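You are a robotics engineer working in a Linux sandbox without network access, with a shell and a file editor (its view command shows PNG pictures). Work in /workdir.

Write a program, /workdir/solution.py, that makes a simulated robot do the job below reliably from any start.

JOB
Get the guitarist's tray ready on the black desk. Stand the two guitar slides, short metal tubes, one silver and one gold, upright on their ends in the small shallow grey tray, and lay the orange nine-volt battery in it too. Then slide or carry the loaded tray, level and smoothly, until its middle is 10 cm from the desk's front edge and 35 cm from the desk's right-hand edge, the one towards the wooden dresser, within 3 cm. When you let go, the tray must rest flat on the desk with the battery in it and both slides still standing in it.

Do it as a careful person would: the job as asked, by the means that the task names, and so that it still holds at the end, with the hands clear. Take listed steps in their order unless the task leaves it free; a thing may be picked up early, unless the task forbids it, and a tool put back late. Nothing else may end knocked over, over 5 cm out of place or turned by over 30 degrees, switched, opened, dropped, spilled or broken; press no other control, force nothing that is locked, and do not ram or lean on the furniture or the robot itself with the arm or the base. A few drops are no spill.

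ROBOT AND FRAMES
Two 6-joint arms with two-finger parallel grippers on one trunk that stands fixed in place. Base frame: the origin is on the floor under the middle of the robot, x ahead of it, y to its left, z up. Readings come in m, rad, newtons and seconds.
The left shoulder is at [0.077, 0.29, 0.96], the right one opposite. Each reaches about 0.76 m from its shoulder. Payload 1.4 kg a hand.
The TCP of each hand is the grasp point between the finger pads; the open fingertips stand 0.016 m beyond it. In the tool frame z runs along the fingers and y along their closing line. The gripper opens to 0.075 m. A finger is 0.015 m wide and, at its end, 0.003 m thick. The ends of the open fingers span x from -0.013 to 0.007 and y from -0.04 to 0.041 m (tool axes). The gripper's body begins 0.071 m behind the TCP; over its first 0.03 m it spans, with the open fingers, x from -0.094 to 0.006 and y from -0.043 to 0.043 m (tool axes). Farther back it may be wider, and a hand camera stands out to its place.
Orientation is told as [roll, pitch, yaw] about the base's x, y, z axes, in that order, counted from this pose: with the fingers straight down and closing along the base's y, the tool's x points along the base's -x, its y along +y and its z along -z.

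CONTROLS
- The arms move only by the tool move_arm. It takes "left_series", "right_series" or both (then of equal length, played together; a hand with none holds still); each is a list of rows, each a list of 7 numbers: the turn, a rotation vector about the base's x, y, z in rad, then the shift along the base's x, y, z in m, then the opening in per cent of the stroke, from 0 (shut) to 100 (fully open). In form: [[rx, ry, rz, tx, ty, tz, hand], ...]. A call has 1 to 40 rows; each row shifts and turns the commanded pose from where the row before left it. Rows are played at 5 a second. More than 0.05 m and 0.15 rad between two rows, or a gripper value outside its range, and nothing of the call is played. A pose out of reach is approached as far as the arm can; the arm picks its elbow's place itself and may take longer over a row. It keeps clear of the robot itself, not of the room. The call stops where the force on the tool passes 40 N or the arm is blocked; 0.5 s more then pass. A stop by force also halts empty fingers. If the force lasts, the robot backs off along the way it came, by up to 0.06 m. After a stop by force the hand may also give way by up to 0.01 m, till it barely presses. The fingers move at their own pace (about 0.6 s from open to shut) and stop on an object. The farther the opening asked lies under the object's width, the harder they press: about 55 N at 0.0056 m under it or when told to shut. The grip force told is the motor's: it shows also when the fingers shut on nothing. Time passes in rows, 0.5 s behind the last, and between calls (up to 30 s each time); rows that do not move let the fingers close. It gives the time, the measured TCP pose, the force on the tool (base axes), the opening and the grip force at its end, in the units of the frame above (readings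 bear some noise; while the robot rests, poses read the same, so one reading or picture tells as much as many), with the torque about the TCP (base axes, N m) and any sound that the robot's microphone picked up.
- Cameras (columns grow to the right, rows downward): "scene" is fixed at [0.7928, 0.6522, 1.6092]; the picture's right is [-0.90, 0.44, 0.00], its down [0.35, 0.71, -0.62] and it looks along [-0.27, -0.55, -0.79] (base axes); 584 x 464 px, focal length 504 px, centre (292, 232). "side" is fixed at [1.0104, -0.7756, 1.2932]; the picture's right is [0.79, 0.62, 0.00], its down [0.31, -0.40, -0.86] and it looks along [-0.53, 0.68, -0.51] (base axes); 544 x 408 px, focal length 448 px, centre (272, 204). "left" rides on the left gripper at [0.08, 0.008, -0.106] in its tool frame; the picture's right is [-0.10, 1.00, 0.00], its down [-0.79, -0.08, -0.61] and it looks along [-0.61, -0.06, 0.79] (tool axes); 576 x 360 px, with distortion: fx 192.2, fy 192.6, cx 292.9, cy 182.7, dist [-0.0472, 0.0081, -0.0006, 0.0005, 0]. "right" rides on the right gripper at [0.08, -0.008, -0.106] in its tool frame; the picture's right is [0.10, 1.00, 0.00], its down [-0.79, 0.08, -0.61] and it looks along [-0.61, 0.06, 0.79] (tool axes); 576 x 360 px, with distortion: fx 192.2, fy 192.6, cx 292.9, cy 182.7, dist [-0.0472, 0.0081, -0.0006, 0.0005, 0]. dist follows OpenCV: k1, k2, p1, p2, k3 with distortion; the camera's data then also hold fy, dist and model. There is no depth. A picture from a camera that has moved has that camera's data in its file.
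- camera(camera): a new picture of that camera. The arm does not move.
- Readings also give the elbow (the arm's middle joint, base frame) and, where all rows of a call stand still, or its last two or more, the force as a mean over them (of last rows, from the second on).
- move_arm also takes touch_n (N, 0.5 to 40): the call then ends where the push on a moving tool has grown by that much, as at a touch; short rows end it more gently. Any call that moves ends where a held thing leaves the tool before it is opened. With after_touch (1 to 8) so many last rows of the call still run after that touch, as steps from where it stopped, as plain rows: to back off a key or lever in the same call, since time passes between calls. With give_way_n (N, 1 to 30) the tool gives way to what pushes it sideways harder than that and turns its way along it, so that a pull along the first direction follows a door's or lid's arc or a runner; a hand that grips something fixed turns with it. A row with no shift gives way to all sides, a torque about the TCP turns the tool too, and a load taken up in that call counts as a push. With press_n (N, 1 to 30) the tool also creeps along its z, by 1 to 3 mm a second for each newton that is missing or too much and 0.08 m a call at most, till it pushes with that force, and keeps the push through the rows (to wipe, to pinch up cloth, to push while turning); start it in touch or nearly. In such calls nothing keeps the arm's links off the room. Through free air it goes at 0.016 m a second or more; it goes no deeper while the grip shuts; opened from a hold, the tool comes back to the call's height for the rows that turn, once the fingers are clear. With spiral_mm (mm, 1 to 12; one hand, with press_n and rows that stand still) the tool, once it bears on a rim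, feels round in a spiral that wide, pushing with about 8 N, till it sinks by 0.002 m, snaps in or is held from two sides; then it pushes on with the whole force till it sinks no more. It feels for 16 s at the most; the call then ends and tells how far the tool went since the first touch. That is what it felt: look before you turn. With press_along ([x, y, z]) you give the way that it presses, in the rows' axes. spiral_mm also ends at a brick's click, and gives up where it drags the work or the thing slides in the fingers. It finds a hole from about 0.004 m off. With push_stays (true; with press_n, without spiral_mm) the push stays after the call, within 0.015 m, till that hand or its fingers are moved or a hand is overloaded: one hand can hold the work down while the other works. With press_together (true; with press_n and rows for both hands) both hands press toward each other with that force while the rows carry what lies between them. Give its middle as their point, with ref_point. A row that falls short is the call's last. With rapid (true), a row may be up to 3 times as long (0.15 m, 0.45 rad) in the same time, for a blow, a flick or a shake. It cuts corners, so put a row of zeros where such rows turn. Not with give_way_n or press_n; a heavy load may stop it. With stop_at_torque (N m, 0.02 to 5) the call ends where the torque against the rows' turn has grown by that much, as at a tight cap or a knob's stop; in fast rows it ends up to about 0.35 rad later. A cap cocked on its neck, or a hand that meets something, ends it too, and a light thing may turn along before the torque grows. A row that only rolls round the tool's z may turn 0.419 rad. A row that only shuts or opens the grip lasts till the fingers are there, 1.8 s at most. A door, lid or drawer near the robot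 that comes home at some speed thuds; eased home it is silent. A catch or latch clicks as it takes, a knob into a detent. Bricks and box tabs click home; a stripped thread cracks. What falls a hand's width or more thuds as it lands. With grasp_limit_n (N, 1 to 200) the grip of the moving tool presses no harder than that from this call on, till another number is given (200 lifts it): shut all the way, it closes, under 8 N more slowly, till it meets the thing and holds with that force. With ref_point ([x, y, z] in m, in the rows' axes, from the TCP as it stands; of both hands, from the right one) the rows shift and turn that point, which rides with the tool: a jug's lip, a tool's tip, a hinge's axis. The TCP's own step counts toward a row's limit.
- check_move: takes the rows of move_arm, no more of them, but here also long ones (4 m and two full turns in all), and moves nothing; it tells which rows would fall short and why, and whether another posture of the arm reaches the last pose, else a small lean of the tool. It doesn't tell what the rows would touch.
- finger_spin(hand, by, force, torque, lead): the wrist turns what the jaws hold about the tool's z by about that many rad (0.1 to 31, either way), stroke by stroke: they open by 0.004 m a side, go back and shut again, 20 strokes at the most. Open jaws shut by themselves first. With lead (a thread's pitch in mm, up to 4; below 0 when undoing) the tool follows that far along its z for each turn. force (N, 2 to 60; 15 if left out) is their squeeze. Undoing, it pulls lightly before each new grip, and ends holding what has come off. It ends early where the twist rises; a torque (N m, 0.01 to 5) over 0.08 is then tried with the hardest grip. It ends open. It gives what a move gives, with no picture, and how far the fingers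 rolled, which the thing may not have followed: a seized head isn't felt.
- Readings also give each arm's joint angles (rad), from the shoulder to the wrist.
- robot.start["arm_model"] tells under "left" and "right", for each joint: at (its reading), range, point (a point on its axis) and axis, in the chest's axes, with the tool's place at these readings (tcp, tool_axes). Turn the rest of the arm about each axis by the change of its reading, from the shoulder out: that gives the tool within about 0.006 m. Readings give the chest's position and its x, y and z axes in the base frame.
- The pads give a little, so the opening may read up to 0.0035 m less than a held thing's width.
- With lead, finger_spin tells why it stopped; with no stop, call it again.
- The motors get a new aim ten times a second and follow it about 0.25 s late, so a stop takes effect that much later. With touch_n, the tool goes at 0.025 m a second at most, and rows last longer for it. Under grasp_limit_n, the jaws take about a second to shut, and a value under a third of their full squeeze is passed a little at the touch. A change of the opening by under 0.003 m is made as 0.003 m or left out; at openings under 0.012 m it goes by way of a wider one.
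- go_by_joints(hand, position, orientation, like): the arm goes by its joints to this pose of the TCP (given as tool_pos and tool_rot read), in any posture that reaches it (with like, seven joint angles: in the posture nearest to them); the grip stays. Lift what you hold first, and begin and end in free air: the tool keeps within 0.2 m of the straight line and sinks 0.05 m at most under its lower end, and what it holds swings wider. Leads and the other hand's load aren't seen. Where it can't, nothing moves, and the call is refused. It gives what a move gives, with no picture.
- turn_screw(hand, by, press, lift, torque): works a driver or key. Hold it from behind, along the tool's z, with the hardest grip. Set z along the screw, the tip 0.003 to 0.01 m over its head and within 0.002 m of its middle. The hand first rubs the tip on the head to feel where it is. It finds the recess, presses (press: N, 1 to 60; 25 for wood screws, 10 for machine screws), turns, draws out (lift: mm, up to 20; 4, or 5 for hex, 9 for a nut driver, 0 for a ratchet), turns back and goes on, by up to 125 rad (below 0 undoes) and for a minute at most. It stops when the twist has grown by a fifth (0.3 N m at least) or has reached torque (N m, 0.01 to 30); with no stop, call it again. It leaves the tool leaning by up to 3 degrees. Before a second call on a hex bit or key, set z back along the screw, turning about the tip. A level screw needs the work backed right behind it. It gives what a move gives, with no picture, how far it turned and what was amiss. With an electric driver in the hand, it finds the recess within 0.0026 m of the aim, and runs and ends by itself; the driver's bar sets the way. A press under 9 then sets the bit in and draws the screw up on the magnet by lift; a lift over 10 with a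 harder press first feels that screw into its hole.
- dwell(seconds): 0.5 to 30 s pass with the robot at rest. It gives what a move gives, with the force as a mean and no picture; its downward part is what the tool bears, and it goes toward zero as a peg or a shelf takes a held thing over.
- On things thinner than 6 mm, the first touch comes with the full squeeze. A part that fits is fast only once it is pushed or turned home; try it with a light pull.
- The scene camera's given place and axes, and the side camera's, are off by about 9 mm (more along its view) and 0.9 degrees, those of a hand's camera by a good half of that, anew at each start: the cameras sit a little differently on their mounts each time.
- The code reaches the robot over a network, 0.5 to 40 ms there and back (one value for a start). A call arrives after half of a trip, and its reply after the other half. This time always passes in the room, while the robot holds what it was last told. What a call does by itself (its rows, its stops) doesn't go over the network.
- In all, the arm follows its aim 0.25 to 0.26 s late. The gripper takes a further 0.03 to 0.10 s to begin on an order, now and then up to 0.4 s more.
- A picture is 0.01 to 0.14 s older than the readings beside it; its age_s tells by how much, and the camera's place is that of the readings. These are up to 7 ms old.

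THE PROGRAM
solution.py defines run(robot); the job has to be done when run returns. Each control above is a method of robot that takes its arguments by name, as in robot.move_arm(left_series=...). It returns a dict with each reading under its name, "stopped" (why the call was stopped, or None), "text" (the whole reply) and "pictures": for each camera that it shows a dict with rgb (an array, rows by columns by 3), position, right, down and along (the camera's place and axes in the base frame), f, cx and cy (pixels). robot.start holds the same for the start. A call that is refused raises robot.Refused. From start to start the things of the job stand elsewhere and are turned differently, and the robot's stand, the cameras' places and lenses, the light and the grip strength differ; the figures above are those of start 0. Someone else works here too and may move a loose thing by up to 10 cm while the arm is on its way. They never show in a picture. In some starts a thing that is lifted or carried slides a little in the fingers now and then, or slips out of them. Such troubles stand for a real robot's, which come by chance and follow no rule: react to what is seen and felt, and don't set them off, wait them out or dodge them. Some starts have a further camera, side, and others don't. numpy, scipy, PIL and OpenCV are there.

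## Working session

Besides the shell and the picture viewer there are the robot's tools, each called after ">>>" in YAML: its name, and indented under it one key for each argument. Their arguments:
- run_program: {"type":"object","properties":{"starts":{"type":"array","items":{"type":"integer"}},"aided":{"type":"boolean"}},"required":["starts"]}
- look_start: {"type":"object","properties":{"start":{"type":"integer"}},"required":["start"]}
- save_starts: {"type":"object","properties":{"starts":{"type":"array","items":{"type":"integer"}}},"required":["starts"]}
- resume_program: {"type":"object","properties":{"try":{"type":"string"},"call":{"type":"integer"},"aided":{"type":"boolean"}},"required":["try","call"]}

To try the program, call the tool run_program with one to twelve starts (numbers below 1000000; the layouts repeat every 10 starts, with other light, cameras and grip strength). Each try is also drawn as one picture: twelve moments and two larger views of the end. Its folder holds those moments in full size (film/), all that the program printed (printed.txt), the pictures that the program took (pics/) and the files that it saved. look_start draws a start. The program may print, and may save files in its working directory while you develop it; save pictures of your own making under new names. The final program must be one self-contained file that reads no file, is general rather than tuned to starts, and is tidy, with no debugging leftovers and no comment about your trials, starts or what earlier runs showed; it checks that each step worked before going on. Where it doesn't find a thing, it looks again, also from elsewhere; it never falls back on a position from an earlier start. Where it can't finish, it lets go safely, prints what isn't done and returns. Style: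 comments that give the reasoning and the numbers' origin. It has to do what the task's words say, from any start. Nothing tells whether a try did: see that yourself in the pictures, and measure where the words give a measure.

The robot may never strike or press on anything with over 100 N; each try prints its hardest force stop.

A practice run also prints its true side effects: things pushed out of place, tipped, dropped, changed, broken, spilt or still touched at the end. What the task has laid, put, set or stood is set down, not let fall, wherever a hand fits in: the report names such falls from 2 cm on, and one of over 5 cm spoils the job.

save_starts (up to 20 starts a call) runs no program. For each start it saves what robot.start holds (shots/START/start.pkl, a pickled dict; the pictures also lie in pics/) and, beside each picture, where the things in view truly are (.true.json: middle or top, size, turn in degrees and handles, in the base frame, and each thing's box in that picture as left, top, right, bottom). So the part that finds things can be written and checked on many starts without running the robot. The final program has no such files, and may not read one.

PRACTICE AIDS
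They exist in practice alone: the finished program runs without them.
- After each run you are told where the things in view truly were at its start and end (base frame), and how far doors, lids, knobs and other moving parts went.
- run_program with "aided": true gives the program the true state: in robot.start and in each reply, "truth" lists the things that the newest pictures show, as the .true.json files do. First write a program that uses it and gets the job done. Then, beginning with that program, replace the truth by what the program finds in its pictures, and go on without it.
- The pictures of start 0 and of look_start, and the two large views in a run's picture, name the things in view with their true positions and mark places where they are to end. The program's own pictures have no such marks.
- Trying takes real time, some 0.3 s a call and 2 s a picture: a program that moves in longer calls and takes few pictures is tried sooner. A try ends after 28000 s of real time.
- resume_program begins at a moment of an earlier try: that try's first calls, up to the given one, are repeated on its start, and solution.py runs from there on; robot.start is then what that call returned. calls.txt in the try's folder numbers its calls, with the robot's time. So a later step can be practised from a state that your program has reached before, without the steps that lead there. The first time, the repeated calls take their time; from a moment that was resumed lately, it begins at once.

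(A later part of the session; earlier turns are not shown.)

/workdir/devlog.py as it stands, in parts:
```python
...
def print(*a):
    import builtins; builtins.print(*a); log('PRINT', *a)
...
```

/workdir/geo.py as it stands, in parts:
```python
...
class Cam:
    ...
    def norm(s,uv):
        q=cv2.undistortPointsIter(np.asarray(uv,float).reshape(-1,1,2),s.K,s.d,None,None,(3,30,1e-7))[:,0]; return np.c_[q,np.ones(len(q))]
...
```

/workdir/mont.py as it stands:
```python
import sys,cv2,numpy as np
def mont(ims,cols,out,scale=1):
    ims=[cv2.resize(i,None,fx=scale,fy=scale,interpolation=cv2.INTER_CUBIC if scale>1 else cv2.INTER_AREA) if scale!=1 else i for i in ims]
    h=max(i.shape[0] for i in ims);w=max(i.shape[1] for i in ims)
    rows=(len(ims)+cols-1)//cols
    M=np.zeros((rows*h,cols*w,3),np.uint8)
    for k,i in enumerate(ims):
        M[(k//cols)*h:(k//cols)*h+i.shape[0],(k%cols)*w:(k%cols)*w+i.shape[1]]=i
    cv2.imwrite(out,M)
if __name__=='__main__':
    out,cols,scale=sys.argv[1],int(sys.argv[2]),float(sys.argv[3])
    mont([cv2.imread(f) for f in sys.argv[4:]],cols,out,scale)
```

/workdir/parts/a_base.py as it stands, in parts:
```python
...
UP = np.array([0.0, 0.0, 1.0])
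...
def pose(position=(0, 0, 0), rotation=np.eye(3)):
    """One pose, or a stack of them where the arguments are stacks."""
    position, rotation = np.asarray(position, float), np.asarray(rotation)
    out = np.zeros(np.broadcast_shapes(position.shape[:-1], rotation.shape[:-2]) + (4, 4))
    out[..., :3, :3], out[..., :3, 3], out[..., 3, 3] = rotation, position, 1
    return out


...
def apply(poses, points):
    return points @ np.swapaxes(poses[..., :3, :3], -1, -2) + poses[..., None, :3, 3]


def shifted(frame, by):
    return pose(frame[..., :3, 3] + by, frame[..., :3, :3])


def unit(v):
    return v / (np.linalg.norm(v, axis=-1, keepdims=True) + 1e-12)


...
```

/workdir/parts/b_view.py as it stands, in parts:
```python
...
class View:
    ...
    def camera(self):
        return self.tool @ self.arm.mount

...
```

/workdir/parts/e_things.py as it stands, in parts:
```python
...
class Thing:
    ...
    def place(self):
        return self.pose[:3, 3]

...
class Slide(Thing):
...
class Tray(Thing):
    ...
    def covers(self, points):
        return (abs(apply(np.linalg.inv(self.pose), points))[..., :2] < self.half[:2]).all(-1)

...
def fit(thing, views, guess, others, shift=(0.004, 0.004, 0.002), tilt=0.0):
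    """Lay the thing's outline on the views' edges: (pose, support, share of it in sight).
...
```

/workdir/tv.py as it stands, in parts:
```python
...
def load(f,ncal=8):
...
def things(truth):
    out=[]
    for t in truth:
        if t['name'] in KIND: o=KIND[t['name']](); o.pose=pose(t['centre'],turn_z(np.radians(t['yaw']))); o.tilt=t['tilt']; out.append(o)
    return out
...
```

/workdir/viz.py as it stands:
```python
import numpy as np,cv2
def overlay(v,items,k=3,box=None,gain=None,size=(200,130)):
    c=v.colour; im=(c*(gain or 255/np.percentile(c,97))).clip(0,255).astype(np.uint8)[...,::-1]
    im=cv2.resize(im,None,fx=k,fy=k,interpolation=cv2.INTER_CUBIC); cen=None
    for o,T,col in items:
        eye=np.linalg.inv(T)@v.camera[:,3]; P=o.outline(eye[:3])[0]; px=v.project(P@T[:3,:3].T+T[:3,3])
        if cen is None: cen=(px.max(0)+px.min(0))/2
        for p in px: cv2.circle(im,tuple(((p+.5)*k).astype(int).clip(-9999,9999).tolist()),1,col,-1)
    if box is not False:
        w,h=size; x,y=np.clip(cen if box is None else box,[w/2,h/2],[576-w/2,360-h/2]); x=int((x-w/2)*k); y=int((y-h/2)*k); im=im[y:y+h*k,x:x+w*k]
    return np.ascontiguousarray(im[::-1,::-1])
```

```bash
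cd /workdir && cat runs/009_start5/dev.txt | cut -c1-150 | tail -n +8 | head -70; echo; grep -v '\] see' runs/009_start4/dev.txt | tail -n 28 | cut -c1-150
```

```text
[34 39s] transfer slide direct 6.3 pick 6.4 put 7.3 right
[38 62s] see tray(499 -136 763|89) err(4 -1 -4) tilt 0 0.99 0.49
[38 62s] see slide(515 -9 783|30) err(4 0 -2) tilt 0 1.14 1.00
[38 62s] see slide(517 102 783|0) err(5 3 -2) tilt 0 1.10 0.75
[38 62s] close_in 7.2 arm [-0.5 -0.5 -0.7]
[41 64s] see tray(497 -133 764|90) err(2 2 -3) tilt 0 1.01 0.46
[41 64s] see slide(515 -8 783|30) err(4 1 -2) tilt 0 1.12 1.00
[41 64s] see slide(517 103 783|0) err(5 4 -2) tilt 0 1.03 1.00
[41 64s] close_in 1.6 arm [-0.6 -0.8 -1.1]
[43 66s] see tray(498 -135 764|89) err(3 -0 -3) tilt 0 0.96 0.51
[43 66s] see slide(515 -8 784|30) err(4 1 -1) tilt 0 1.16 1.00
[43 66s] see slide(518 104 782|0) err(6 5 -3) tilt 0 1.18 0.39
[43 66s] close_in 0.7 arm [ 0.1  0.1 -1.4]
[44 68s] grip slide(515 -8 784|30) err(4 1 -1) tilt 1 width 24.1
[47 70s] held 0.72 0.56 [ 0.7  0.5 -1.2]
[47 70s] see slide(516 -8 803|30) err(5 2 11) tilt 1
[47 70s] see tray(499 -135 764|89) err(4 0 -3) tilt 0 0.99 0.51
[47 70s] see slide(517 102 785|0) err(5 3 0) tilt 0 1.00 1.00
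[47 70s] put 7.9 [-39. -12.]
[51 77s] held 0.68 0.54 [ 0.6 -0.4  1.6]
[51 77s] see slide(512 -175 806|17) err(5 2 10) tilt 3
[51 77s] see tray(499 -135 764|89) err(21 111 -3) tilt 0 0.28 0.87
[51 77s] find tray(479 -246 765|77) err(1 0 -2) tilt 0 0.98 1
[51 77s] close_in 115.0 arm [-0.1  0.7 -0.8]
[51 77s] PRINT the tray has moved
[51 77s] put 7.9 [-39. -12.]
[58 86s] held 0.56 0.56 [-0.8 -0.2 -1. ]
[58 86s] see slide(482 -287 805|5) err(3 -1 9) tilt 3
[58 86s] see tray(479 -246 765|77) err(41 105 -2) tilt 0 0.25 0.89
[58 86s] find tray(439 -352 765|66) err(1 -1 -2) tilt 0 1.00 1
[58 86s] close_in 115.6 arm [-1.3 -0.2 -0.5]
[58 86s] PRINT the tray has moved
[58 86s] put 7.9 [-39. -12.]
[61 92s] held 0.60 0.54 [0.4 0.  1.8]
[61 92s] see slide(434 -392 807|-12) err(4 -3 10) tilt 3
[61 92s] see tray(439 -352 765|66) err(131 68 758) tilt 0 0.15 0.90
[61 92s] find tray?(439 -352 765|66) err(131 68 758) tilt 0 0.72 1
[61 92s] PRINT the tray is no longer where it was
[65 100s] lower [ -0.4   0.1 -10.3]
[70 105s] find tray?(439 -352 765|66) err(131 68 758) tilt 0 0.72 1
[70 105s] see slide(434 -392 807|-12) err(-58 36 22) tilt 0 0.16 1.00
[70 105s] find slide(492 -431 782|0) err(0 -3 -3) tilt 0 1.14 1
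[79 118s] find tray?(439 -352 765|66) err(131 68 758) tilt 0 0.72 4
[88 131s] find tray?(439 -352 765|66) err(131 68 758) tilt 0 0.72 4
[97 144s] find tray?(439 -352 765|66) err(131 68 758) tilt 0 0.72 4
[106 157s] find tray?(439 -352 765|66) err(131 68 758) tilt 0 0.72 4
[106 157s] PRINT Not finished: the tray is not to be seen
[107 160s] PRINT cpu 25.2

[90 125s] lower [ 1.5 -0.4 -0. ]
[92 127s] lowered [-2.4  1.1 -0.3] slide(516 1 784|-36) err(2 -2 -5) tilt 1
[96 131s] transfer battery direct -0.4 pick 7.4 put 0.1 right
[100 144s] close_in 1.8 arm [0. 0. 1.]
[102 146s] close_in 0.5 arm [-0.5  0.4 -0.8]
[103 147s] grip battery(486 215 764|173) err(3 1 -5) tilt 0 width 47.4
[105 149s] held 1.15 0.64 [-0.9  1.   1.4]
[105 149s] put 1.5 [33.  9.]
[111 178s] held 0.93 0.68 [ 0.3 -1.8 -3.6]
[111 178s] find slide?(513 -53 781|0) err(7 -12 -8) tilt 0 0.72 1
[111 178s] close_in 7.5 arm [-0.1  0.3 -0.2]
[116 182s] held 0.99 0.67 [-0.1 -0.3  0.3]
[116 182s] find slide(507 -68 779|0) err(1 -27 -10) tilt 0 0.73 1
[116 182s] close_in 3.6 arm [ 0.2  0.2 -2.1]
[119 185s] held 0.91 0.68 [-0.1 -0.8 -0.6]
[119 185s] close_in 2.3 arm [ 0.  -0.3 -0.4]
[122 189s] lower [ 0.2  0.4 -4.5]
[124 192s] lowered [ 0.6  0.6 -8.7] battery(497 25 773|6) err(1 -4 -7) tilt 3
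[128 197s] pinch [('left', 1, -1000.3), ('left', 0.7, 1.3), ('left', 0.4, -0.6), ('right', 1, 7.7), ('right', 0.7, 4.7), ('right', 0.4, 1.7)]
[135 213s] find slide(510 -32 778|0) err(5 9 -11) tilt 0 0.72 1
[135 213s] close_in 3.4 arm [-2.5 -2.1 -2.1]
[137 215s] close_in 1.4 arm [ 0.  -0.1 -1.3]
[139 217s] close_in 5.0 arm [ 0.5 -0.6 -1. ]
[142 219s] close_in 1.2 arm [ 0.5  0.2 -0.4]
[143 221s] grip tray(508 -3 762|90) err(2 2 -5) tilt 0 width 2.6
[145 230s] dragged tray(505 -234 761|91) err(1 -1 -6) tilt 0 width 2.6
[149 235s] PRINT Done.
[150 240s] PRINT cpu 23.9
```

View /workdir/runs/009_start5/film.png

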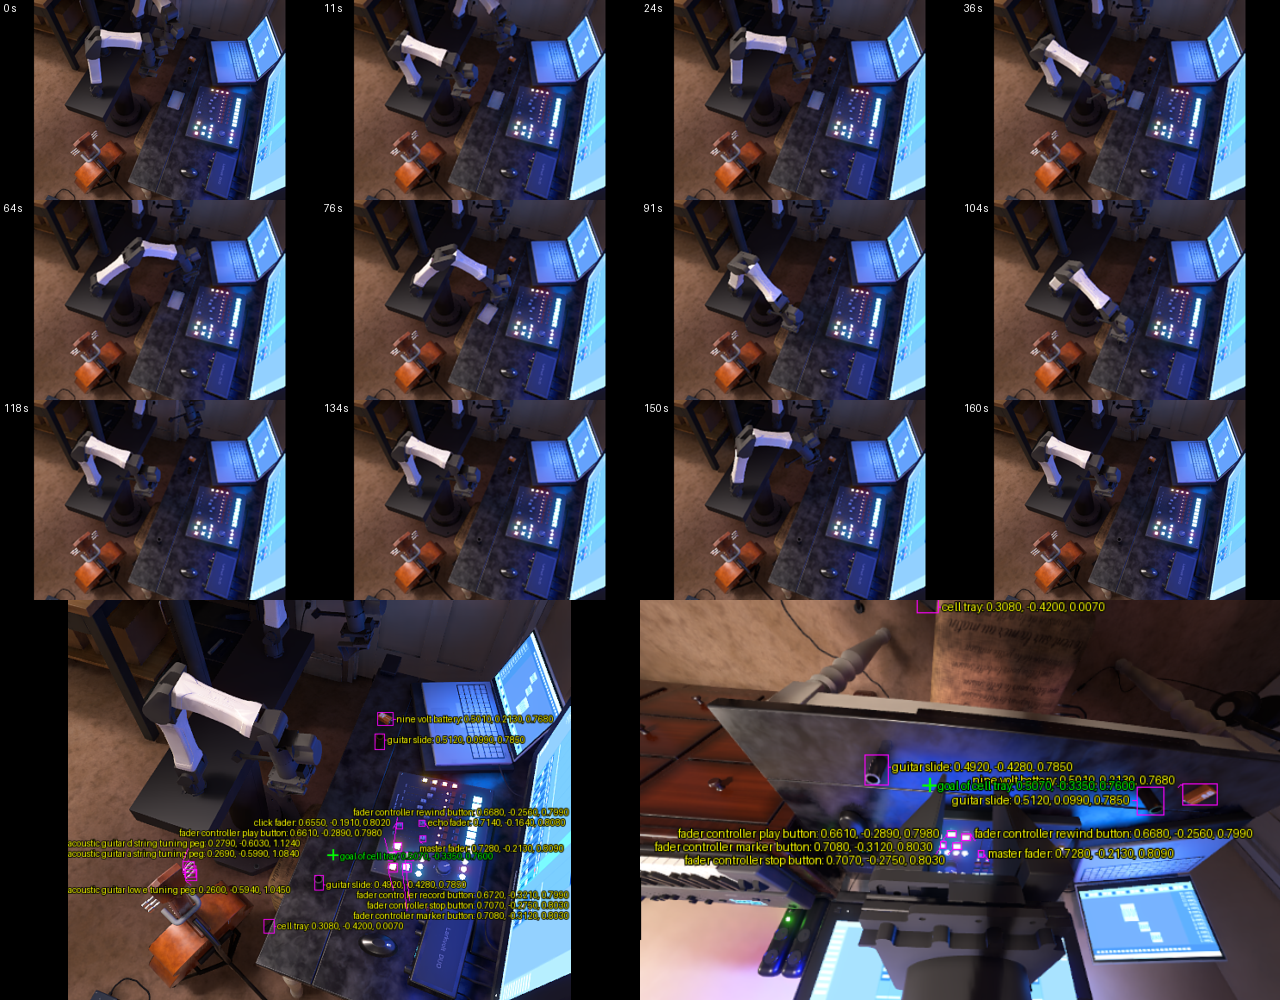

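```bash
cd /workdir && cat tv.py show.py && cat > slips.py <<'EOF'
# true pose of the held thing relative to the read tool, per call
import pickle, sys, numpy as np
from scipy.spatial.transform import Rotation as R
for run in sys.argv[1:]:
    start, log = pickle.load(open(f'runs/{run}/log.pkl','rb'))
    print('==', run); held=None
    for n,(name,k,r) in enumerate(log,1):
        if r.get('stopped'): print('  STOP', n, r['stopped'])
        if 'grasp_limit_n' in k:
            side='left' if 'left_series' in k else 'right'; held=side; ref=None; last=None
        if not held: continue
        if name=='move_arm' and k.get(held+'_series',[[0]*7])[-1][6]>0: held=None; continue
        T=r.get('truth') or []
        p=np.array(r[held+'_tool_pos']); M=R.from_euler('xyz',r[held+'_tool_rot'])
        T=[t for t in T if t['name'] in('guitar slide','nine volt battery')]
        if not T: continue
        t=min(T,key=lambda t:np.linalg.norm(t['centre']-p))
        d=M.inv().apply(np.array(t['centre'])-p)
        if ref is None: ref=d; print('  grip',n,t['name'],'w %.1f'%(1e3*r[held+'_width']))
        e=1e3*M.apply(d-ref)
        if last is None or np.linalg.norm(e-last)>3.5: 
            if last is not None: print('    ',n,name,'%.0fs'%r['clock'],e.round(),'tilt',t.get('tilt'),'z %.3f w %.1f'%(t['centre'][2],1e3*r[held+'_width']))
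            last=e
EOF
python3 slips.py $(cd runs; ls -d 007* 008_start[08] 009*)
```

```text
import pickle,glob,sys,time,os
for f in sorted(glob.glob('parts/*.py')): exec(open(f).read())
np.set_printoptions(suppress=True,linewidth=200,precision=1)
class Rb: pass
def load(f,ncal=8):
    S,log=pickle.load(open(f,'rb')); rb=Rb(); rb.start=S
    arms={h:Arm(rb,h) for h in('left','right')}; V={h:[] for h in arms}
    for idx,(n,k,r) in enumerate(log):
        if n in('move_arm','dwell'):
            for a in arms.values(): a.take(r)
        elif n=='camera' and k['camera'] in arms:
            v=View(arms[k['camera']],r['pictures'][k['camera']]); v.n=idx+1; v.truth=r.get('truth'); v.rgb=r['pictures'][k['camera']]['rgb']; V[k['camera']].append(v)
    c=f.replace('log.pkl','cal.pkl')
    if not os.path.exists(c):
        for h,a in arms.items():
            if len(V[h])>=ncal: fit_mount(a,V[h][:ncal]); fit_joints(a,V[h][:ncal])
        pickle.dump({h:(a.mount,a.offsets) for h,a in arms.items()},open(c,'wb'))
    for h,(m,o) in pickle.load(open(c,'rb')).items(): arms[h].mount,arms[h].offsets=m,o
    return arms,V,S
KIND={'guitar slide':Slide,'cell tray':Tray,'nine volt battery':Battery}
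def things(truth):
    out=[]
    for t in truth:
        if t['name'] in KIND: o=KIND[t['name']](); o.pose=pose(t['centre'],turn_z(np.radians(t['yaw']))); o.tilt=t['tilt']; out.append(o)
    return out
log=lambda *a:None
# python3 show.py RUN n1 n2 ... : looks with fitted outlines (green) and truth (red)
from tv import *
from viz import overlay
from mont import mont
d=glob.glob(f'runs/{sys.argv[1]}*')[0]; arms,V,S=load(d+'/log.pkl'); L={n:t for n,_,t in pickle.load(open(d+'/looks.pkl','rb'))}
views={v.n:v for h in V for v in V[h]}; K={'slide':Slide,'tray':Tray,'battery':Battery}; ims=[]
ns=[n for a in sys.argv[2:] for n in ([int(a)] if ':' not in a else [n for n in sorted(views) if int(a.split(':')[0])<=n<=int(a.split(':')[1])])]
for n in ns:
    v=views[n]; items=[(K[k](),p,(0,0,255) if lost else (0,255,0)) for k,p,lost in L.get(n,[]) if p is not None]
    im=overlay(v,items,2,box=(290,135),size=(310,210)); cv2.putText(im,str(n),(5,20),0,.7,(0,255,255),2); ims.append(im)
mont(ims,3,'tmp/m.png')
== 007_start3
  grip 49 guitar slide w 23.7Traceback (most recent call last):
  File "/workdir/slips.py", line 14, in <module>
    p=np.array(r[held+'_tool_pos']); M=R.from_euler('xyz',r[held+'_tool_rot'])
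               ~^^^^^^^^^^^^^^^^^^
KeyError: 'left_tool_pos'
```

```bash
cd /workdir && python3 - <<'EOF'
import re
s=open('slips.py').read()
s=s.replace("        p=np.array(r[held+'_tool_pos']); M=R.from_euler('xyz',r[held+'_tool_rot'])","        if name!='camera': rr=r; continue\n        p=np.array(rr[held+'_tool_pos']); M=R.from_euler('xyz',rr[held+'_tool_rot'])")
s=s.replace("1e3*r[held+'_width']","1e3*rr[held+'_width']").replace("r['clock']","rr['clock']")
s=s.replace("        if name!='camera': rr=r; continue\n","        if name!='camera': rr=r\n")
open('slips.py','w').write(s)
import pickle
start, log = pickle.load(open('runs/009_start5/log.pkl','rb'))
for n in (44,45,46,47,48):
    name,k,r=log[n-1]; print(n,name,list(r.keys())[:30] if n in(44,47) else '', list(r['pictures'].keys()), [(t['name'][:8],t['centre']) for t in r.get('truth') or [] if 'slide' in t['name']])
print(log[44][2]['text'])
EOF
python3 slips.py $(cd runs; ls -d 007* 008_start[08] 009*)
```

```text
44 move_arm ['stopped', 'text', 'clock', 'left_tool_pos', 'left_tool_rot', 'left_force', 'left_mean force', 'left_moment', 'left_width', 'left_grip_force', 'left_joint angles', 'left_elbow', 'right_tool_pos', 'right_tool_rot', 'right_force', 'right_mean force', 'right_moment', 'right_width', 'right_grip_force', 'right_joint angles', 'right_elbow', "right joints allow a turn about the tool's z of", 'chest position', 'chest axes', 'truth', 'pictures'] [] [('guitar s', [0.511, -0.009, 0.785]), ('guitar s', [0.512, 0.099, 0.785])]
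45 move_arm  [] [('guitar s', [0.509, -0.011, 0.787]), ('guitar s', [0.512, 0.099, 0.785])]
46 move_arm  [] [('guitar s', [0.511, -0.01, 0.792]), ('guitar s', [0.512, 0.099, 0.785])]
47 camera ['stopped', 'text', 'taken', 'truth', 'pictures'] ['right'] [('guitar s', [0.511, -0.01, 0.792]), ('guitar s', [0.512, 0.099, 0.785])]
48 move_arm  [] [('guitar s', [0.503, -0.171, 0.794]), ('guitar s', [0.512, 0.099, 0.785])]
clock: 69.5
left_tool_pos: [0.3385, 0.279, 0.9719]
left_tool_rot: [0.019, -0.229, 0.017]
left_force: [1.3, 0.1, -0.8]
left_moment: [0.0, -0.03, 0.03]
left_width: 0.0751
left_grip_force: 0.0
left_joint angles: [0.084, -0.014, 0.0, 1.857, 1.073, 1.613, 0.099]
left_elbow: [0.076, 0.299, 1.224]
right_tool_pos: [0.5134, -0.0194, 0.8076]
right_tool_rot: [0.005, -0.321, 0.517]
right_force: [-1.0, -0.6, -2.7]
right_moment: [0.01, -0.04, 0.0]
right_width: 0.0237
right_grip_force: 26.8
right_joint angles: [0.553, 1.059, 0.0, 0.911, 0.852, 1.578, 0.033]
right_elbow: [0.2729, -0.169, 1.0891]
right joints allow a turn about the tool's z of: [2.094, -2.094]
chest position: [-0.0001, 0.0, 0.96]
chest axes: [[1.0, 0.0, 0.0], [0.0, 1.0, 0.0], [0.0, 0.0, 1.0]]
== 007_start3
  grip 49 guitar slide w 23.7
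  grip 88 guitar slide w 24.3
     92 move_arm 124s [ 3.  3. -2.] tilt 1 z 0.807 w 24.3
  grip 130 nine volt battery w 25.4
     133 move_arm 176s [ 2.  4. -1.] tilt 1 z 0.792 w 25.4
  grip 162 nine volt battery w 2.3
     163 move_arm 219s [-5.  9.  1.] tilt 0 z 0.773 w 2.3
== 008_start0
  grip 47 guitar slide w 24.3
     61 move_arm 88s [ 1. -3.  2.] tilt 0 z 0.789 w 24.3
  grip 78 guitar slide w 23.6
     82 move_arm 120s [-2. -0. -3.] tilt 1 z 0.810 w 23.6
  grip 118 nine volt battery w 25.5
  grip 149 nine volt battery w 47.3
     153 move_arm 212s [-5. -1. -1.] tilt 0 z 0.787 w 47.3
     155 move_arm 214s [-9. -3. -5.] tilt 0 z 0.789 w 47.3
     156 move_arm 215s [-5. -2. -1.] tilt 0 z 0.787 w 47.3
     162 move_arm 228s [-1. -2. -0.] tilt 0 z 0.786 w 47.3
  grip 188 nine volt battery w 47.3
     202 move_arm 274s [-0. -3. -1.] tilt 0 z 0.790 w 47.3
  grip 231 guitar slide w 2.3
== 008_start8
  grip 52 guitar slide w 23.6
  grip 83 guitar slide w 23.8
     87 move_arm 123s [-3.  1.  2.] tilt 1 z 0.805 w 23.8
  grip 119 nine volt battery w 25.5
     122 move_arm 171s [ 7. 16. -6.] tilt 1 z 0.793 w 25.5
     126 move_arm 176s [ 5. 17. -9.] tilt 1 z 0.783 w 25.5
     131 move_arm 180s [ -4. -28.   6.] tilt 0 z 0.789 w 25.5
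     132 move_arm 181s [  7.  18. -10.] tilt 1 z 0.786 w 25.5
     137 move_arm 185s [ 5. 15. -8.] tilt 0 z 0.794 w 25.5
     140 move_arm 187s [-10. -23.   9.] tilt 0 z 0.789 w 25.5
     141 move_arm 189s [-13. -20.   9.] tilt 0 z 0.789 w 25.5
  grip 159 nine volt battery w 2.5
== 009_start1
  grip 46 guitar slide w 23.8
     53 move_arm 84s [1. 0. 4.] tilt 0 z 0.806 w 23.8
  grip 84 guitar slide w 24.2
     88 move_arm 126s [ 2.  7. -3.] tilt 1 z 0.811 w 24.2
     104 move_arm 139s [-1.  4. -6.] tilt 1 z 0.806 w 24.2
  grip 131 nine volt battery w 25.4
     134 move_arm 180s [ 2. 10. -3.] tilt 0 z 0.794 w 25.4
     135 move_arm 184s [ 4. 13. -5.] tilt 0 z 0.793 w 25.4
  grip 199 nine volt battery w 2.4
== 009_start2
  grip 45 guitar slide w 23.7
     50 move_arm 80s [-2. -2.  2.] tilt 0 z 0.808 w 23.7
  grip 81 guitar slide w 24.0
     85 move_arm 124s [-1. -1.  3.] tilt 1 z 0.809 w 24.0
  grip 117 nine volt battery w 25.3
     121 move_arm 182s [ 2.  3. -3.] tilt 2 z 0.788 w 25.3
  grip 141 nine volt battery w 47.0
  grip 169 guitar slide w 2.6
== 009_start4
  grip 45 guitar slide w 23.7
  grip 77 guitar slide w 23.7
     85 move_arm 120s [ 1.  2. -3.] tilt 1 z 0.801 w 23.7
  grip 103 nine volt battery w 47.4
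     112 move_arm 180s [ 0. -1. -4.] tilt 2 z 0.785 w 47.2
  grip 143 guitar slide w 2.6
     144 move_arm 229s [-2.  6.  1.] tilt 0 z 0.789 w 2.6
== 009_start5
  grip 44 guitar slide w 24.1
     45 move_arm 70s [ -0.  -1. -15.] tilt 1 z 0.787 w 23.7
     48 move_arm 76s [  0.  -5. -14.] tilt 2 z 0.794 w 23.7
     52 move_arm 82s [ -1.  -8. -13.] tilt 2 z 0.796 w 23.7
     59 move_arm 91s [ -4. -12. -12.] tilt 2 z 0.798 w 23.7
== 009_start6
  grip 48 guitar slide w 24.2
     52 move_arm 83s [-2. -1.  4.] tilt 1 z 0.806 w 24.2
  grip 81 guitar slide w 24.2
     85 move_arm 124s [ 0. -1. -4.] tilt 1 z 0.805 w 24.2
  grip 122 nine volt battery w 25.4
  grip 159 nine volt battery w 2.6
== 009_start7
  grip 47 guitar slide w 24.1
     51 move_arm 80s [1. 7. 2.] tilt 1 z 0.808 w 24.1
  grip 78 guitar slide w 23.9
     82 move_arm 120s [7. 0. 3.] tilt 1 z 0.806 w 23.9
     90 move_arm 131s [ 9. -3.  5.] tilt 0 z 0.807 w 23.8
  grip 109 nine volt battery w 25.1
     112 move_arm 168s [-2. -7.  3.] tilt 0 z 0.792 w 25.1
     113 move_arm 172s [-3. -8. -1.] tilt 1 z 0.790 w 25.1
  grip 151 nine volt battery w 2.7
     152 move_arm 217s [-1.  5. -1.] tilt 0 z 0.772 w 2.7
== 009_start9
  grip 47 guitar slide w 24.3
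     51 move_arm 82s [3. 6. 1.] tilt 1 z 0.802 w 24.3
  grip 78 guitar slide w 24.1
     81 move_arm 122s [ 2. -1. -4.] tilt 2 z 0.807 w 24.1
  grip 115 nine volt battery w 25.3
     119 move_arm 174s [ 2. -4. -3.] tilt 1 z 0.795 w 25.3
  grip 155 nine volt battery w 2.5
     156 move_arm 217s [-1.  5.  0.] tilt 0 z 0.772 w 2.5
```

```bash
cd /workdir && awk -F'[][ ]' '$2>=114 && $2<=150' runs/008_start8/dev.txt | grep -v 'see slide' | cut -c1-130; python3 - <<'EOF'
import pickle,numpy as np
start, log = pickle.load(open('runs/008_start8/log.pkl','rb'))
for n in range(126,143):
    name,k,r=log[n-1]
    if name=='move_arm': print(n,list(k),len(k.get('left_series',k.get('right_series'))),np.round(r['left_tool_pos'],3),np.round(r['left_joint angles'],2),np.round(r['left_force']),[(t['centre']) for t in r.get('truth') or [] if 'battery' in t['name']])
EOF
```

```text
[116 158s] see battery(446 239 762|156) err(2 0 -6) tilt 0 1.17 1.00
[116 158s] close_in 2.3 arm [ 0.2 -0.2  0.5]
[118 159s] see battery(446 240 762|156) err(2 1 -6) tilt 0 1.18 1.00
[118 159s] close_in 0.8 arm [-0.4  0.6 -0.1]
[119 161s] grip battery(446 240 762|156) err(2 2 -7) tilt 0 width 25.5
[121 162s] held 1.63 0.36 [ 2.3 -1.9  1.3]
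[121 162s] see battery(446 238 785|156) err(3 -0 -5) tilt 0
[121 162s] put 8.0 [21. -3.]
[128 177s] held 1.60 0.35 [-0.4 -0.1  0. ]
[128 177s] see battery(529 -156 783|139) err(3 -3 -1) tilt 1
[128 177s] see tray(530 -188 766|91) err(5 -5 -1) tilt 0 0.91 0.65
[128 177s] close_in 13.1 arm [-1.3 -2.8  3.6]
[130 179s] held 1.27 0.32 [ 1.4 -1.4 -0.5]
[130 179s] see battery(534 -168 788|138) err(1 -6 -3) tilt 1
[130 179s] see tray(527 -190 764|90) err(2 -7 -3) tilt 0 0.77 0.72
[130 179s] close_in 4.6 arm [0.3 0.1 0.5]
[135 183s] held 1.58 0.35 [-0.5  0.6  0.2]
[135 183s] see battery(528 -168 786|139) err(1 -5 -1) tilt 0
[135 183s] see tray(528 -189 766|90) err(3 -6 -1) tilt 0 0.86 0.68
[135 183s] close_in 4.2 arm [0.9 0.  1.1]
[139 186s] held 1.42 0.32 [ 1.4  1.7 -0.1]
[139 186s] see battery(533 -166 788|139) err(5 -2 -2) tilt 1
[139 186s] see tray(531 -189 762|90) err(6 -6 -5) tilt 0 0.85 0.66
[139 186s] close_in 3.4 arm [ 0.1 -0.3  1.1]
[140 187s] lower [ 1.3 -1.4  0.3]
[142 190s] lowered [-3.   3.3 -3.9] battery(537 -172 770|138) err(4 -3 -3) tilt 1
[146 194s] see tray(524 -189 764|90) err(-1 -6 -3) tilt 0 0.87 0.77
[146 194s] see battery(533 -174 770|136) err(0 -5 -2) tilt 0 1.29 1.00
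[146 194s] pinch [('left', 1, -1000.3), ('left', 0.7, -1003.3), ('left', 0.4, -1006.3), ('right', 1, 7.7), ('right', 0.7, 4.7), ('
126 ['left_series'] 2 [ 0.512 -0.167  0.817] [0.81 1.11 0.   0.98 0.21 1.62 0.06] [ 1. -1. -2.] [[0.524, -0.153, 0.783]]
127 ['left_series'] 2 [ 0.516 -0.165  0.817] [0.81 1.11 0.   0.97 0.21 1.63 0.06] [-1. -1. -0.] [[0.526, -0.153, 0.784]]
129 ['left_series'] 3 [ 0.52  -0.176  0.823] [0.81 1.16 0.   0.87 0.26 1.62 0.06] [-7.  9.  0.] [[0.533, -0.162, 0.791]]
131 ['left_series'] 2 [ 0.512 -0.172  0.808] [0.82 1.16 0.   0.9  0.25 1.64 0.07] [ 7. -6. -2.] [[0.525, -0.157, 0.773]]
132 ['left_series'] 3 [ 0.515 -0.178  0.821] [0.82 1.15 0.   0.89 0.25 1.64 0.08] [ 0.  1. -3.] [[0.528, -0.163, 0.786]]
133 ['left_series'] 2 [ 0.515 -0.178  0.825] [0.82 1.14 0.   0.89 0.24 1.64 0.08] [ 10. -10.  -3.] [[0.528, -0.164, 0.79]]
134 ['left_series'] 2 [ 0.514 -0.177  0.821] [0.82 1.14 0.   0.91 0.23 1.63 0.07] [ 5. -5. -1.] [[0.527, -0.163, 0.787]]
136 ['left_series'] 2 [ 0.515 -0.178  0.827] [0.82 1.14 0.   0.88 0.26 1.62 0.06] [-9. 11.  0.] [[0.527, -0.165, 0.794]]
137 ['left_series'] 2 [ 0.518 -0.177  0.827] [0.81 1.14 0.   0.88 0.26 1.62 0.05] [ 0.  0. -0.] [[0.529, -0.165, 0.794]]
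138 ['left_series'] 2 [ 0.517 -0.176  0.823] [0.82 1.15 0.   0.88 0.25 1.62 0.06] [ 1. -1.  0.] [[0.528, -0.164, 0.79]]
140 ['left_series'] 6 [ 0.518 -0.177  0.805] [0.81 1.19 0.   0.87 0.23 1.6  0.04] [-6.  6.  1.] [[0.528, -0.165, 0.773]]
141 ['left_series'] 4 [ 0.52  -0.179  0.805] [0.81 1.19 0.   0.87 0.21 1.61 0.04] [-4.  3.  3.] [[0.531, -0.167, 0.773]]
142 ['left_series'] 4 [ 0.522 -0.181  0.805] [0.81 1.2  0.   0.87 0.19 1.61 0.04] [ 1. -2.  2.] [[0.533, -0.169, 0.773]]
```

```bash
cd /workdir && for r in runs/009_start[124679] runs/008_start8; do echo $r; grep -E 'transfer|\] put|lowered|PRINT|find.*\?' $r/dev.txt | sed -E 's/^\[([0-9]+) [0-9]+s\]/\1/; s/ tilt.*//; s/lowered \[[^]]*\]/L/' | cut -c1-75 | grep -v -E 'cpu|Done' | paste -sd'|' | sed 's/|/ | /g'; done
```

```text
runs/009_start1
34 transfer slide direct 5.6 pick 7.1 put 7.1 right | 49 put 7.9 [-39. -12.] | 64 L slide(531 -176 784 | 12) err(-1 1 -5) | 68 transfer slide direct 3.3 pick 7.4 put 5.9 right | 87 put 6.3 [-21.  12.] | 110 L slide(505 -163 784 | -42) err(-3 -2 -5) | 114 transfer battery direct 4.8 pick 7.4 put 7.2 right | 133 put 8.0 [21. -3.] | 142 L battery(519 -125 767 | -43) err(-2 -6 -6) | 185 PRINT the hand does not settle at the tray
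runs/009_start2
34 transfer slide direct 5.9 pick 6.7 put 7.3 right | 48 put 7.9 [-39. -12.] | 61 L slide(525 -219 786 | 11) err(0 1 -3) | 65 transfer slide direct 2.6 pick 7.4 put 5.2 right | 84 put 5.3 [-3.  9.] | 96 L slide(505 -184 785 | 18) err(-1 0 -4) | 100 transfer battery direct -2.5 pick 7.4 put 1.3 right | 125 L battery(458 -57 768 | -48) err(-2 0 -1) | 129 transfer battery direct 1.3 pick 7.4 put 1.3 right | 144 put 4.0 [27. -0.] | 153 L battery(515 -152 766 | -43) err(2 6 -7)
runs/009_start4
34 transfer slide direct 5.6 pick 7.1 put 6.6 right | 48 put 7.6 [-39.  -0.] | 63 L slide(506 -44 785 | -36) err(1 -3 -5) | 67 transfer slide direct 3.4 pick 7.4 put 4.3 right | 76 find slide?(505 -42 784 | -36) err(-1 -1 -5) | 79 find slide?(505 -42 784 | -36) err(-1 -1 -5) | 79 put 5.0 [ 6. -6.] | 92 L slide(516 1 784 | -36) err(2 -2 -5) | 96 transfer battery direct -0.4 pick 7.4 put 0.1 right | 105 put 1.5 [33.  9.] | 111 find slide?(513 -53 781 | 0) err(7 -12 -8) | 124 L battery(497 25 773 | 6) err(1 -4 -7)
runs/009_start6
34 transfer slide direct 5.2 pick 6.7 put 7.3 right | 51 put 7.9 [-39. -12.] | 63 L slide(524 -169 783 | 18) err(-1 1 -6) | 67 transfer slide direct 3.3 pick 7.4 put 5.9 right | 84 put 6.3 [-21.  12.] | 104 L slide(502 -154 788 | -41) err(2 1 -1) | 108 transfer battery direct 4.7 pick 7.4 put 7.1 right | 124 put 6.7 [24.  3.] | 132 L battery(512 -109 770 | 150) err(4 2 -3)
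runs/009_start7
34 transfer slide direct 6.6 pick 6.7 put 7.3 right | 50 put 7.9 [-39. -12.] | 60 L slide(511 -224 786 | 12) err(0 -0 -3) | 64 transfer slide direct 3.5 pick 7.1 put 5.3 right | 81 put 5.5 [-21.  15.] | 94 L slide(483 -202 785 | -36) err(1 2 -4) | 98 transfer battery direct 3.3 pick 7.4 put 7.4 right | 111 put 7.0 [24.  3.] | 126 L battery(502 -166 773 | 144) err(-1 -1 -0)
runs/009_start9
34 transfer slide direct 5.9 pick 6.7 put 7.3 right | 50 put 7.9 [-39. -12.] | 63 L slide(527 -170 786 | 12) err(-2 0 -3) | 67 transfer slide direct 3.1 pick 7.4 put 5.3 right | 80 put 6.1 [-18.  12.] | 95 L slide(506 -153 787 | -48) err(4 -2 -2) | 99 transfer battery direct 4.3 pick 7.4 put 7.4 right | 117 put 8.0 [21. -0.] | 132 L battery(522 -115 770 | -35) err(2 -1 -3)
runs/008_start8
34 transfer slide direct 6.3 pick 6.4 put 7.2 right | 55 put 7.9 [-39. -12.] | 69 L slide(537 -225 786 | 11) err(-1 -2 -3) | 73 transfer slide direct 3.1 pick 7.4 put 5.2 right | 86 put 5.4 [-21.  15.] | 99 L slide(514 -203 784 | -30) err(0 0 -5) | 103 transfer battery direct 4.8 pick 7.4 put 7.4 right | 121 put 8.0 [21. -3.] | 142 L battery(537 -172 770 | 138) err(4 -3 -3)
```

```bash
cd /workdir && awk -F'[][ ]' '$2>=70 && $2<=119' runs/009_start4/dev.txt | grep -E 'slide\??\(5[01][0-9] -' | cut -c1-90; python3 show.py 009_start4 76 79 111 116 128 135
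```

```text
[71 104s] see slide(505 -42 784|-36) err(-1 -1 -5) tilt 0 0.59 1.00
[73 105s] see slide(505 -42 784|-36) err(-1 -1 -5) tilt 0 0.57 1.00
[76 108s] see slide(505 -42 784|-36) err(-1 -1 -5) tilt 0 0.53 1.00
[76 108s] find slide?(505 -42 784|-36) err(-1 -1 -5) tilt 0 0.72 1
[79 111s] find slide?(505 -42 784|-36) err(-1 -1 -5) tilt 0 0.72 1
[84 119s] find slide(513 -53 781|0) err(7 -12 -8) tilt 0 0.74 1
[89 123s] see slide(513 -53 781|0) err(7 -12 -8) tilt 0 0.71 0.60
[96 131s] see slide(513 -53 781|0) err(7 -12 -8) tilt 0 0.71 1.00
[100 144s] see slide(513 -53 781|0) err(7 -12 -8) tilt 0 0.00 0.00
[102 146s] see slide(513 -53 781|0) err(7 -12 -8) tilt 0 0.00 0.00
[105 149s] see slide(513 -53 781|0) err(7 -12 -8) tilt 0 0.00 0.00
[111 178s] see slide(513 -53 781|0) err(7 -12 -8) tilt 0 0.47 0.74
[111 178s] find slide?(513 -53 781|0) err(7 -12 -8) tilt 0 0.72 1
[111 178s] see slide(513 -2 784|-36) err(-1 -5 -5) tilt 0 0.85 0.57
[116 182s] find slide(507 -68 779|0) err(1 -27 -10) tilt 0 0.73 1
[116 182s] see slide(514 -1 784|-36) err(-0 -4 -5) tilt 0 0.93 0.53
[119 185s] see slide(507 -68 779|0) err(1 -27 -10) tilt 0 0.66 0.72
[119 185s] see slide(514 -1 784|-36) err(0 -4 -5) tilt 0 0.84 0.52
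```

View /workdir/tmp/m.png

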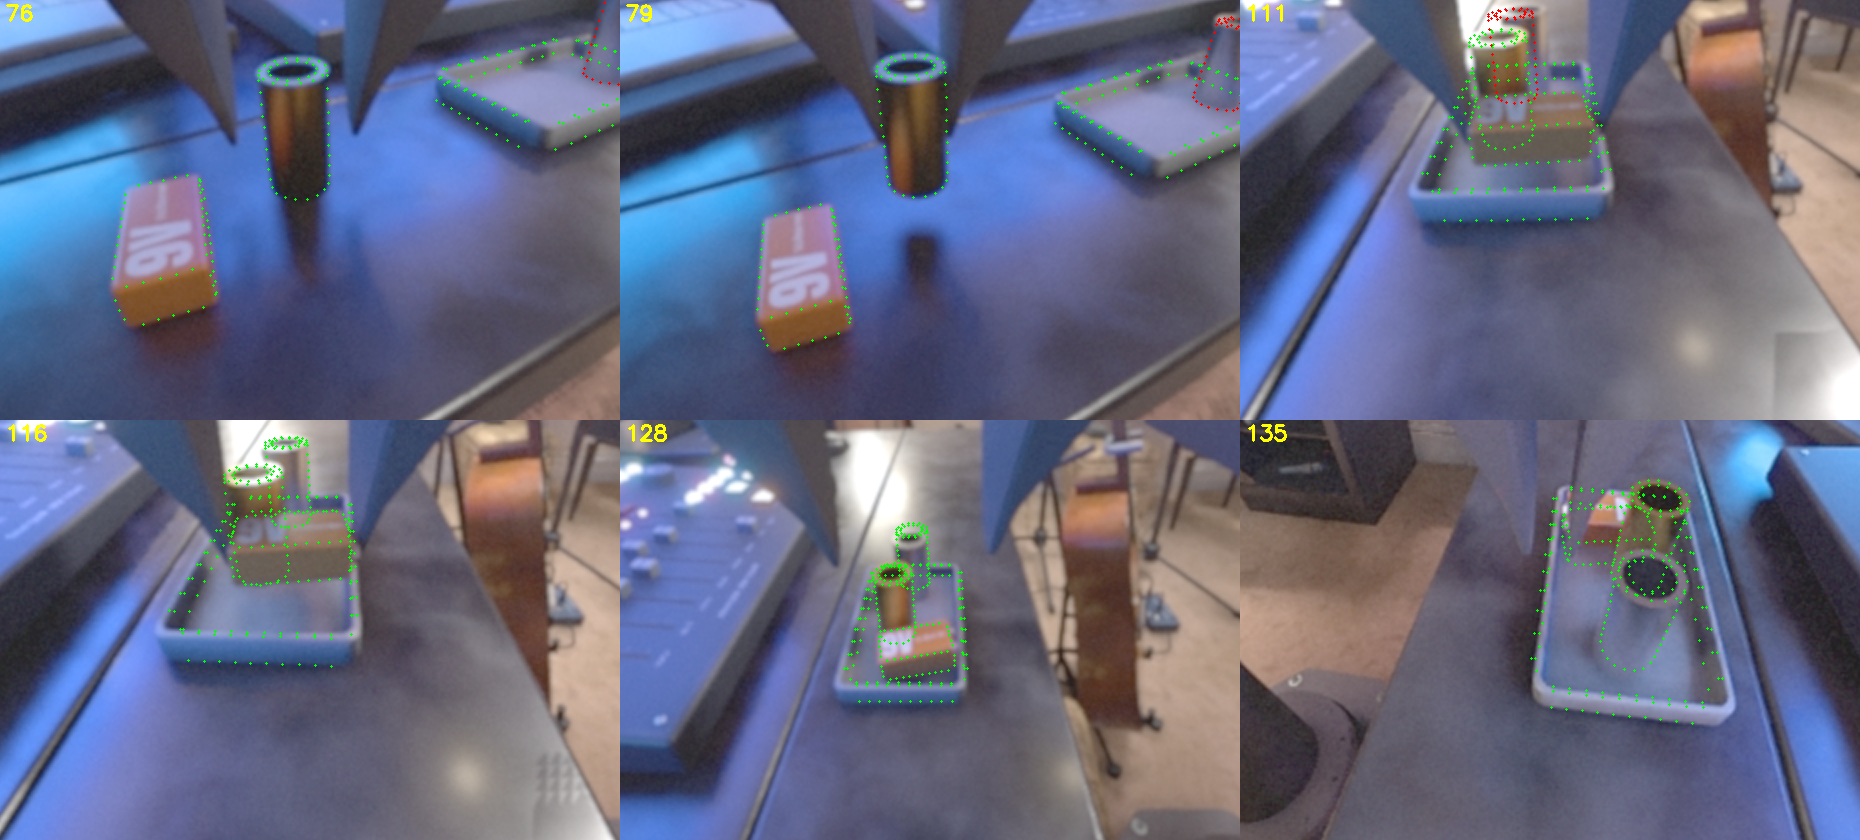

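```bash
cd /workdir && cat > t8.py <<'EOF'
# support of slides in the tray vs. viewing elevation; and false support at empty spots
from tv import *
rows=[]; rng=np.random.default_rng(0)
for d in sorted(glob.glob('runs/009_start[124679]'))+glob.glob('runs/008_start[08]')+['runs/007_start3']:
    arms,V,S=load(d+'/log.pkl')
    for h in V:
        for v in V[h][8:]:
            T=things(v.truth); tr=[t for t in T if isinstance(t,Tray)]
            if not tr or np.linalg.norm(tr[0].place-v.camera[:3,3])>0.3: continue
            tr=tr[0]; at,s,sh=fit(tr,[v],shifted(tr.pose,-0.003*UP),[t for t in T if t is not tr])
            if s<0.72 or sh<0.35: continue
            D=at@np.linalg.inv(tr.pose)
            for t in T: t.pose=D@t.pose
            for t in T:
                if isinstance(t,Slide) and tr.covers(t.place[None])[0] and t.place[2]-tr.place[2]<0.024:
                    ray=v.camera[:3,3]-t.place-0.025*UP; el=np.degrees(np.arcsin(unit(ray)[2]))
                    a,s,sh=fit(t,[v],t.pose,[o for o in T if o is not t],(0.003,0.003,0.001))
                    rows.append((1,el,np.linalg.norm(ray),s,sh,1e3*np.linalg.norm((a-t.pose)[:2,3]),int(d[-1]),v.n))
            f=Slide(); f.pose=tr.pose@pose([rng.uniform(-.045,.045),rng.uniform(-.02,.02),0.022])
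            if all(np.linalg.norm((f.place-t.place)[:2])>0.03 for t in T if t is not tr):
                ray=v.camera[:3,3]-f.place-0.025*UP; el=np.degrees(np.arcsin(unit(ray)[2]))
                a,s,sh=fit(f,[v],f.pose,T,(0.003,0.003,0.001)); rows.append((0,el,np.linalg.norm(ray),s,sh,0,int(d[-1]),v.n))
R=np.array(rows); np.save('tmp/t8.npy',R); np.set_printoptions(precision=2)
for true in (1,0):
  for lo,hi in((0,20),(20,30),(30,40),(40,50),(50,90)):
    m=(R[:,0]==true)&(R[:,1]>=lo)&(R[:,1]<hi)&(R[:,4]>0.5)
    if m.any(): print(true,lo,hi,m.sum(),'support',np.percentile(R[m,3],[0,10,50,90,100]),'err',np.percentile(R[m,5],[50,90,100]))
EOF
time python3 t8.py; awk -F'[][ ]' '$2>=146 && $2<=200' runs/009_start1/dev.txt | grep -E 'tray|close' | cut -c1-90
```

```text
1 0 20 44 support [0.47 0.55 0.87 1.12 1.28] err [2.16 3.01 6.94]
1 20 30 47 support [0.58 0.77 1.12 1.27 1.43] err [2.05 3.09 5.3 ]
1 30 40 62 support [0.72 0.96 1.15 1.32 1.4 ] err [1.45 2.48 3.79]
1 40 50 28 support [0.79 0.89 1.15 1.31 1.33] err [1.38 2.7  3.42]
1 50 90 3 support [1.11 1.11 1.13 1.16 1.17] err [1.79 2.23 2.34]
0 0 20 25 support [-0.08 -0.    0.12  0.38  0.45] err [0. 0. 0.]
0 20 30 10 support [-0.02  0.01  0.09  0.13  0.21] err [0. 0. 0.]
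0 30 40 11 support [-0.05  0.03  0.16  0.24  0.25] err [0. 0. 0.]
0 40 50 2 support [0.22 0.23 0.25 0.28 0.28] err [0. 0. 0.]
[146 196s] see tray(515 -144 759|89) err(-3 -6 -8) tilt 0 0.96 0.81
[152 208s] see tray(518 -138 762|90) err(0 0 -5) tilt 0 0.98 0.80
[152 208s] close_in 7.2 arm [-0.2 -0.1  0.5]
[157 211s] see tray(518 -136 762|90) err(0 2 -5) tilt 0 1.01 0.81
[157 211s] close_in 2.0 arm [-0.2 -0.   1.1]
[160 214s] see tray(522 -141 758|90) err(4 -3 -9) tilt 0 1.00 0.52
[160 214s] close_in 8.1 arm [-0.1 -0.3 -1. ]
[165 218s] see tray(524 -146 757|89) err(6 -8 -10) tilt 0 0.99 0.56
[165 218s] close_in 8.0 arm [-2.  -2.  -3.9]
[170 222s] see tray(524 -147 756|89) err(6 -9 -11) tilt 0 1.02 0.56
[170 222s] close_in 8.1 arm [ 0.1 -4.9 -4.1]
[175 226s] see tray(526 -152 756|89) err(5 -8 -11) tilt 0 0.98 0.53
[175 226s] close_in 8.5 arm [-2.2 -2.1 -4. ]
[180 230s] see tray(526 -154 756|89) err(5 -9 -11) tilt 0 0.99 0.53
[180 230s] close_in 7.5 arm [-0.5 -4.7 -4.7]
[185 234s] see tray(528 -157 756|88) err(5 -9 -11) tilt 0 0.98 0.54
[185 234s] close_in 7.7 arm [-1.9 -3.3 -4.4]
[185 234s] PRINT the hand does not settle at the tray
[188 238s] see tray(523 -152 761|90) err(0 3 -6) tilt 0 0.94 0.84
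[193 243s] see tray(524 -155 762|89) err(1 0 -5) tilt 0 1.06 0.76
[193 243s] close_in 3.0 arm [-0.2 -0.1 -0. ]
[195 244s] see tray(524 -155 762|89) err(1 -0 -5) tilt 0 1.04 0.80
[195 244s] close_in 1.8 arm [ 0.4 -0.9  0.9]
[198 247s] see tray(524 -155 763|89) err(1 0 -4) tilt 0 0.99 0.77
[198 247s] close_in 1.2 arm [ 0.1  0.2 -0. ]
[199 248s] grip tray(524 -155 763|89) err(0 0 -4) tilt 0 width 2.4
real	0m25.662s
user	0m24.757s
sys	0m1.023s
```

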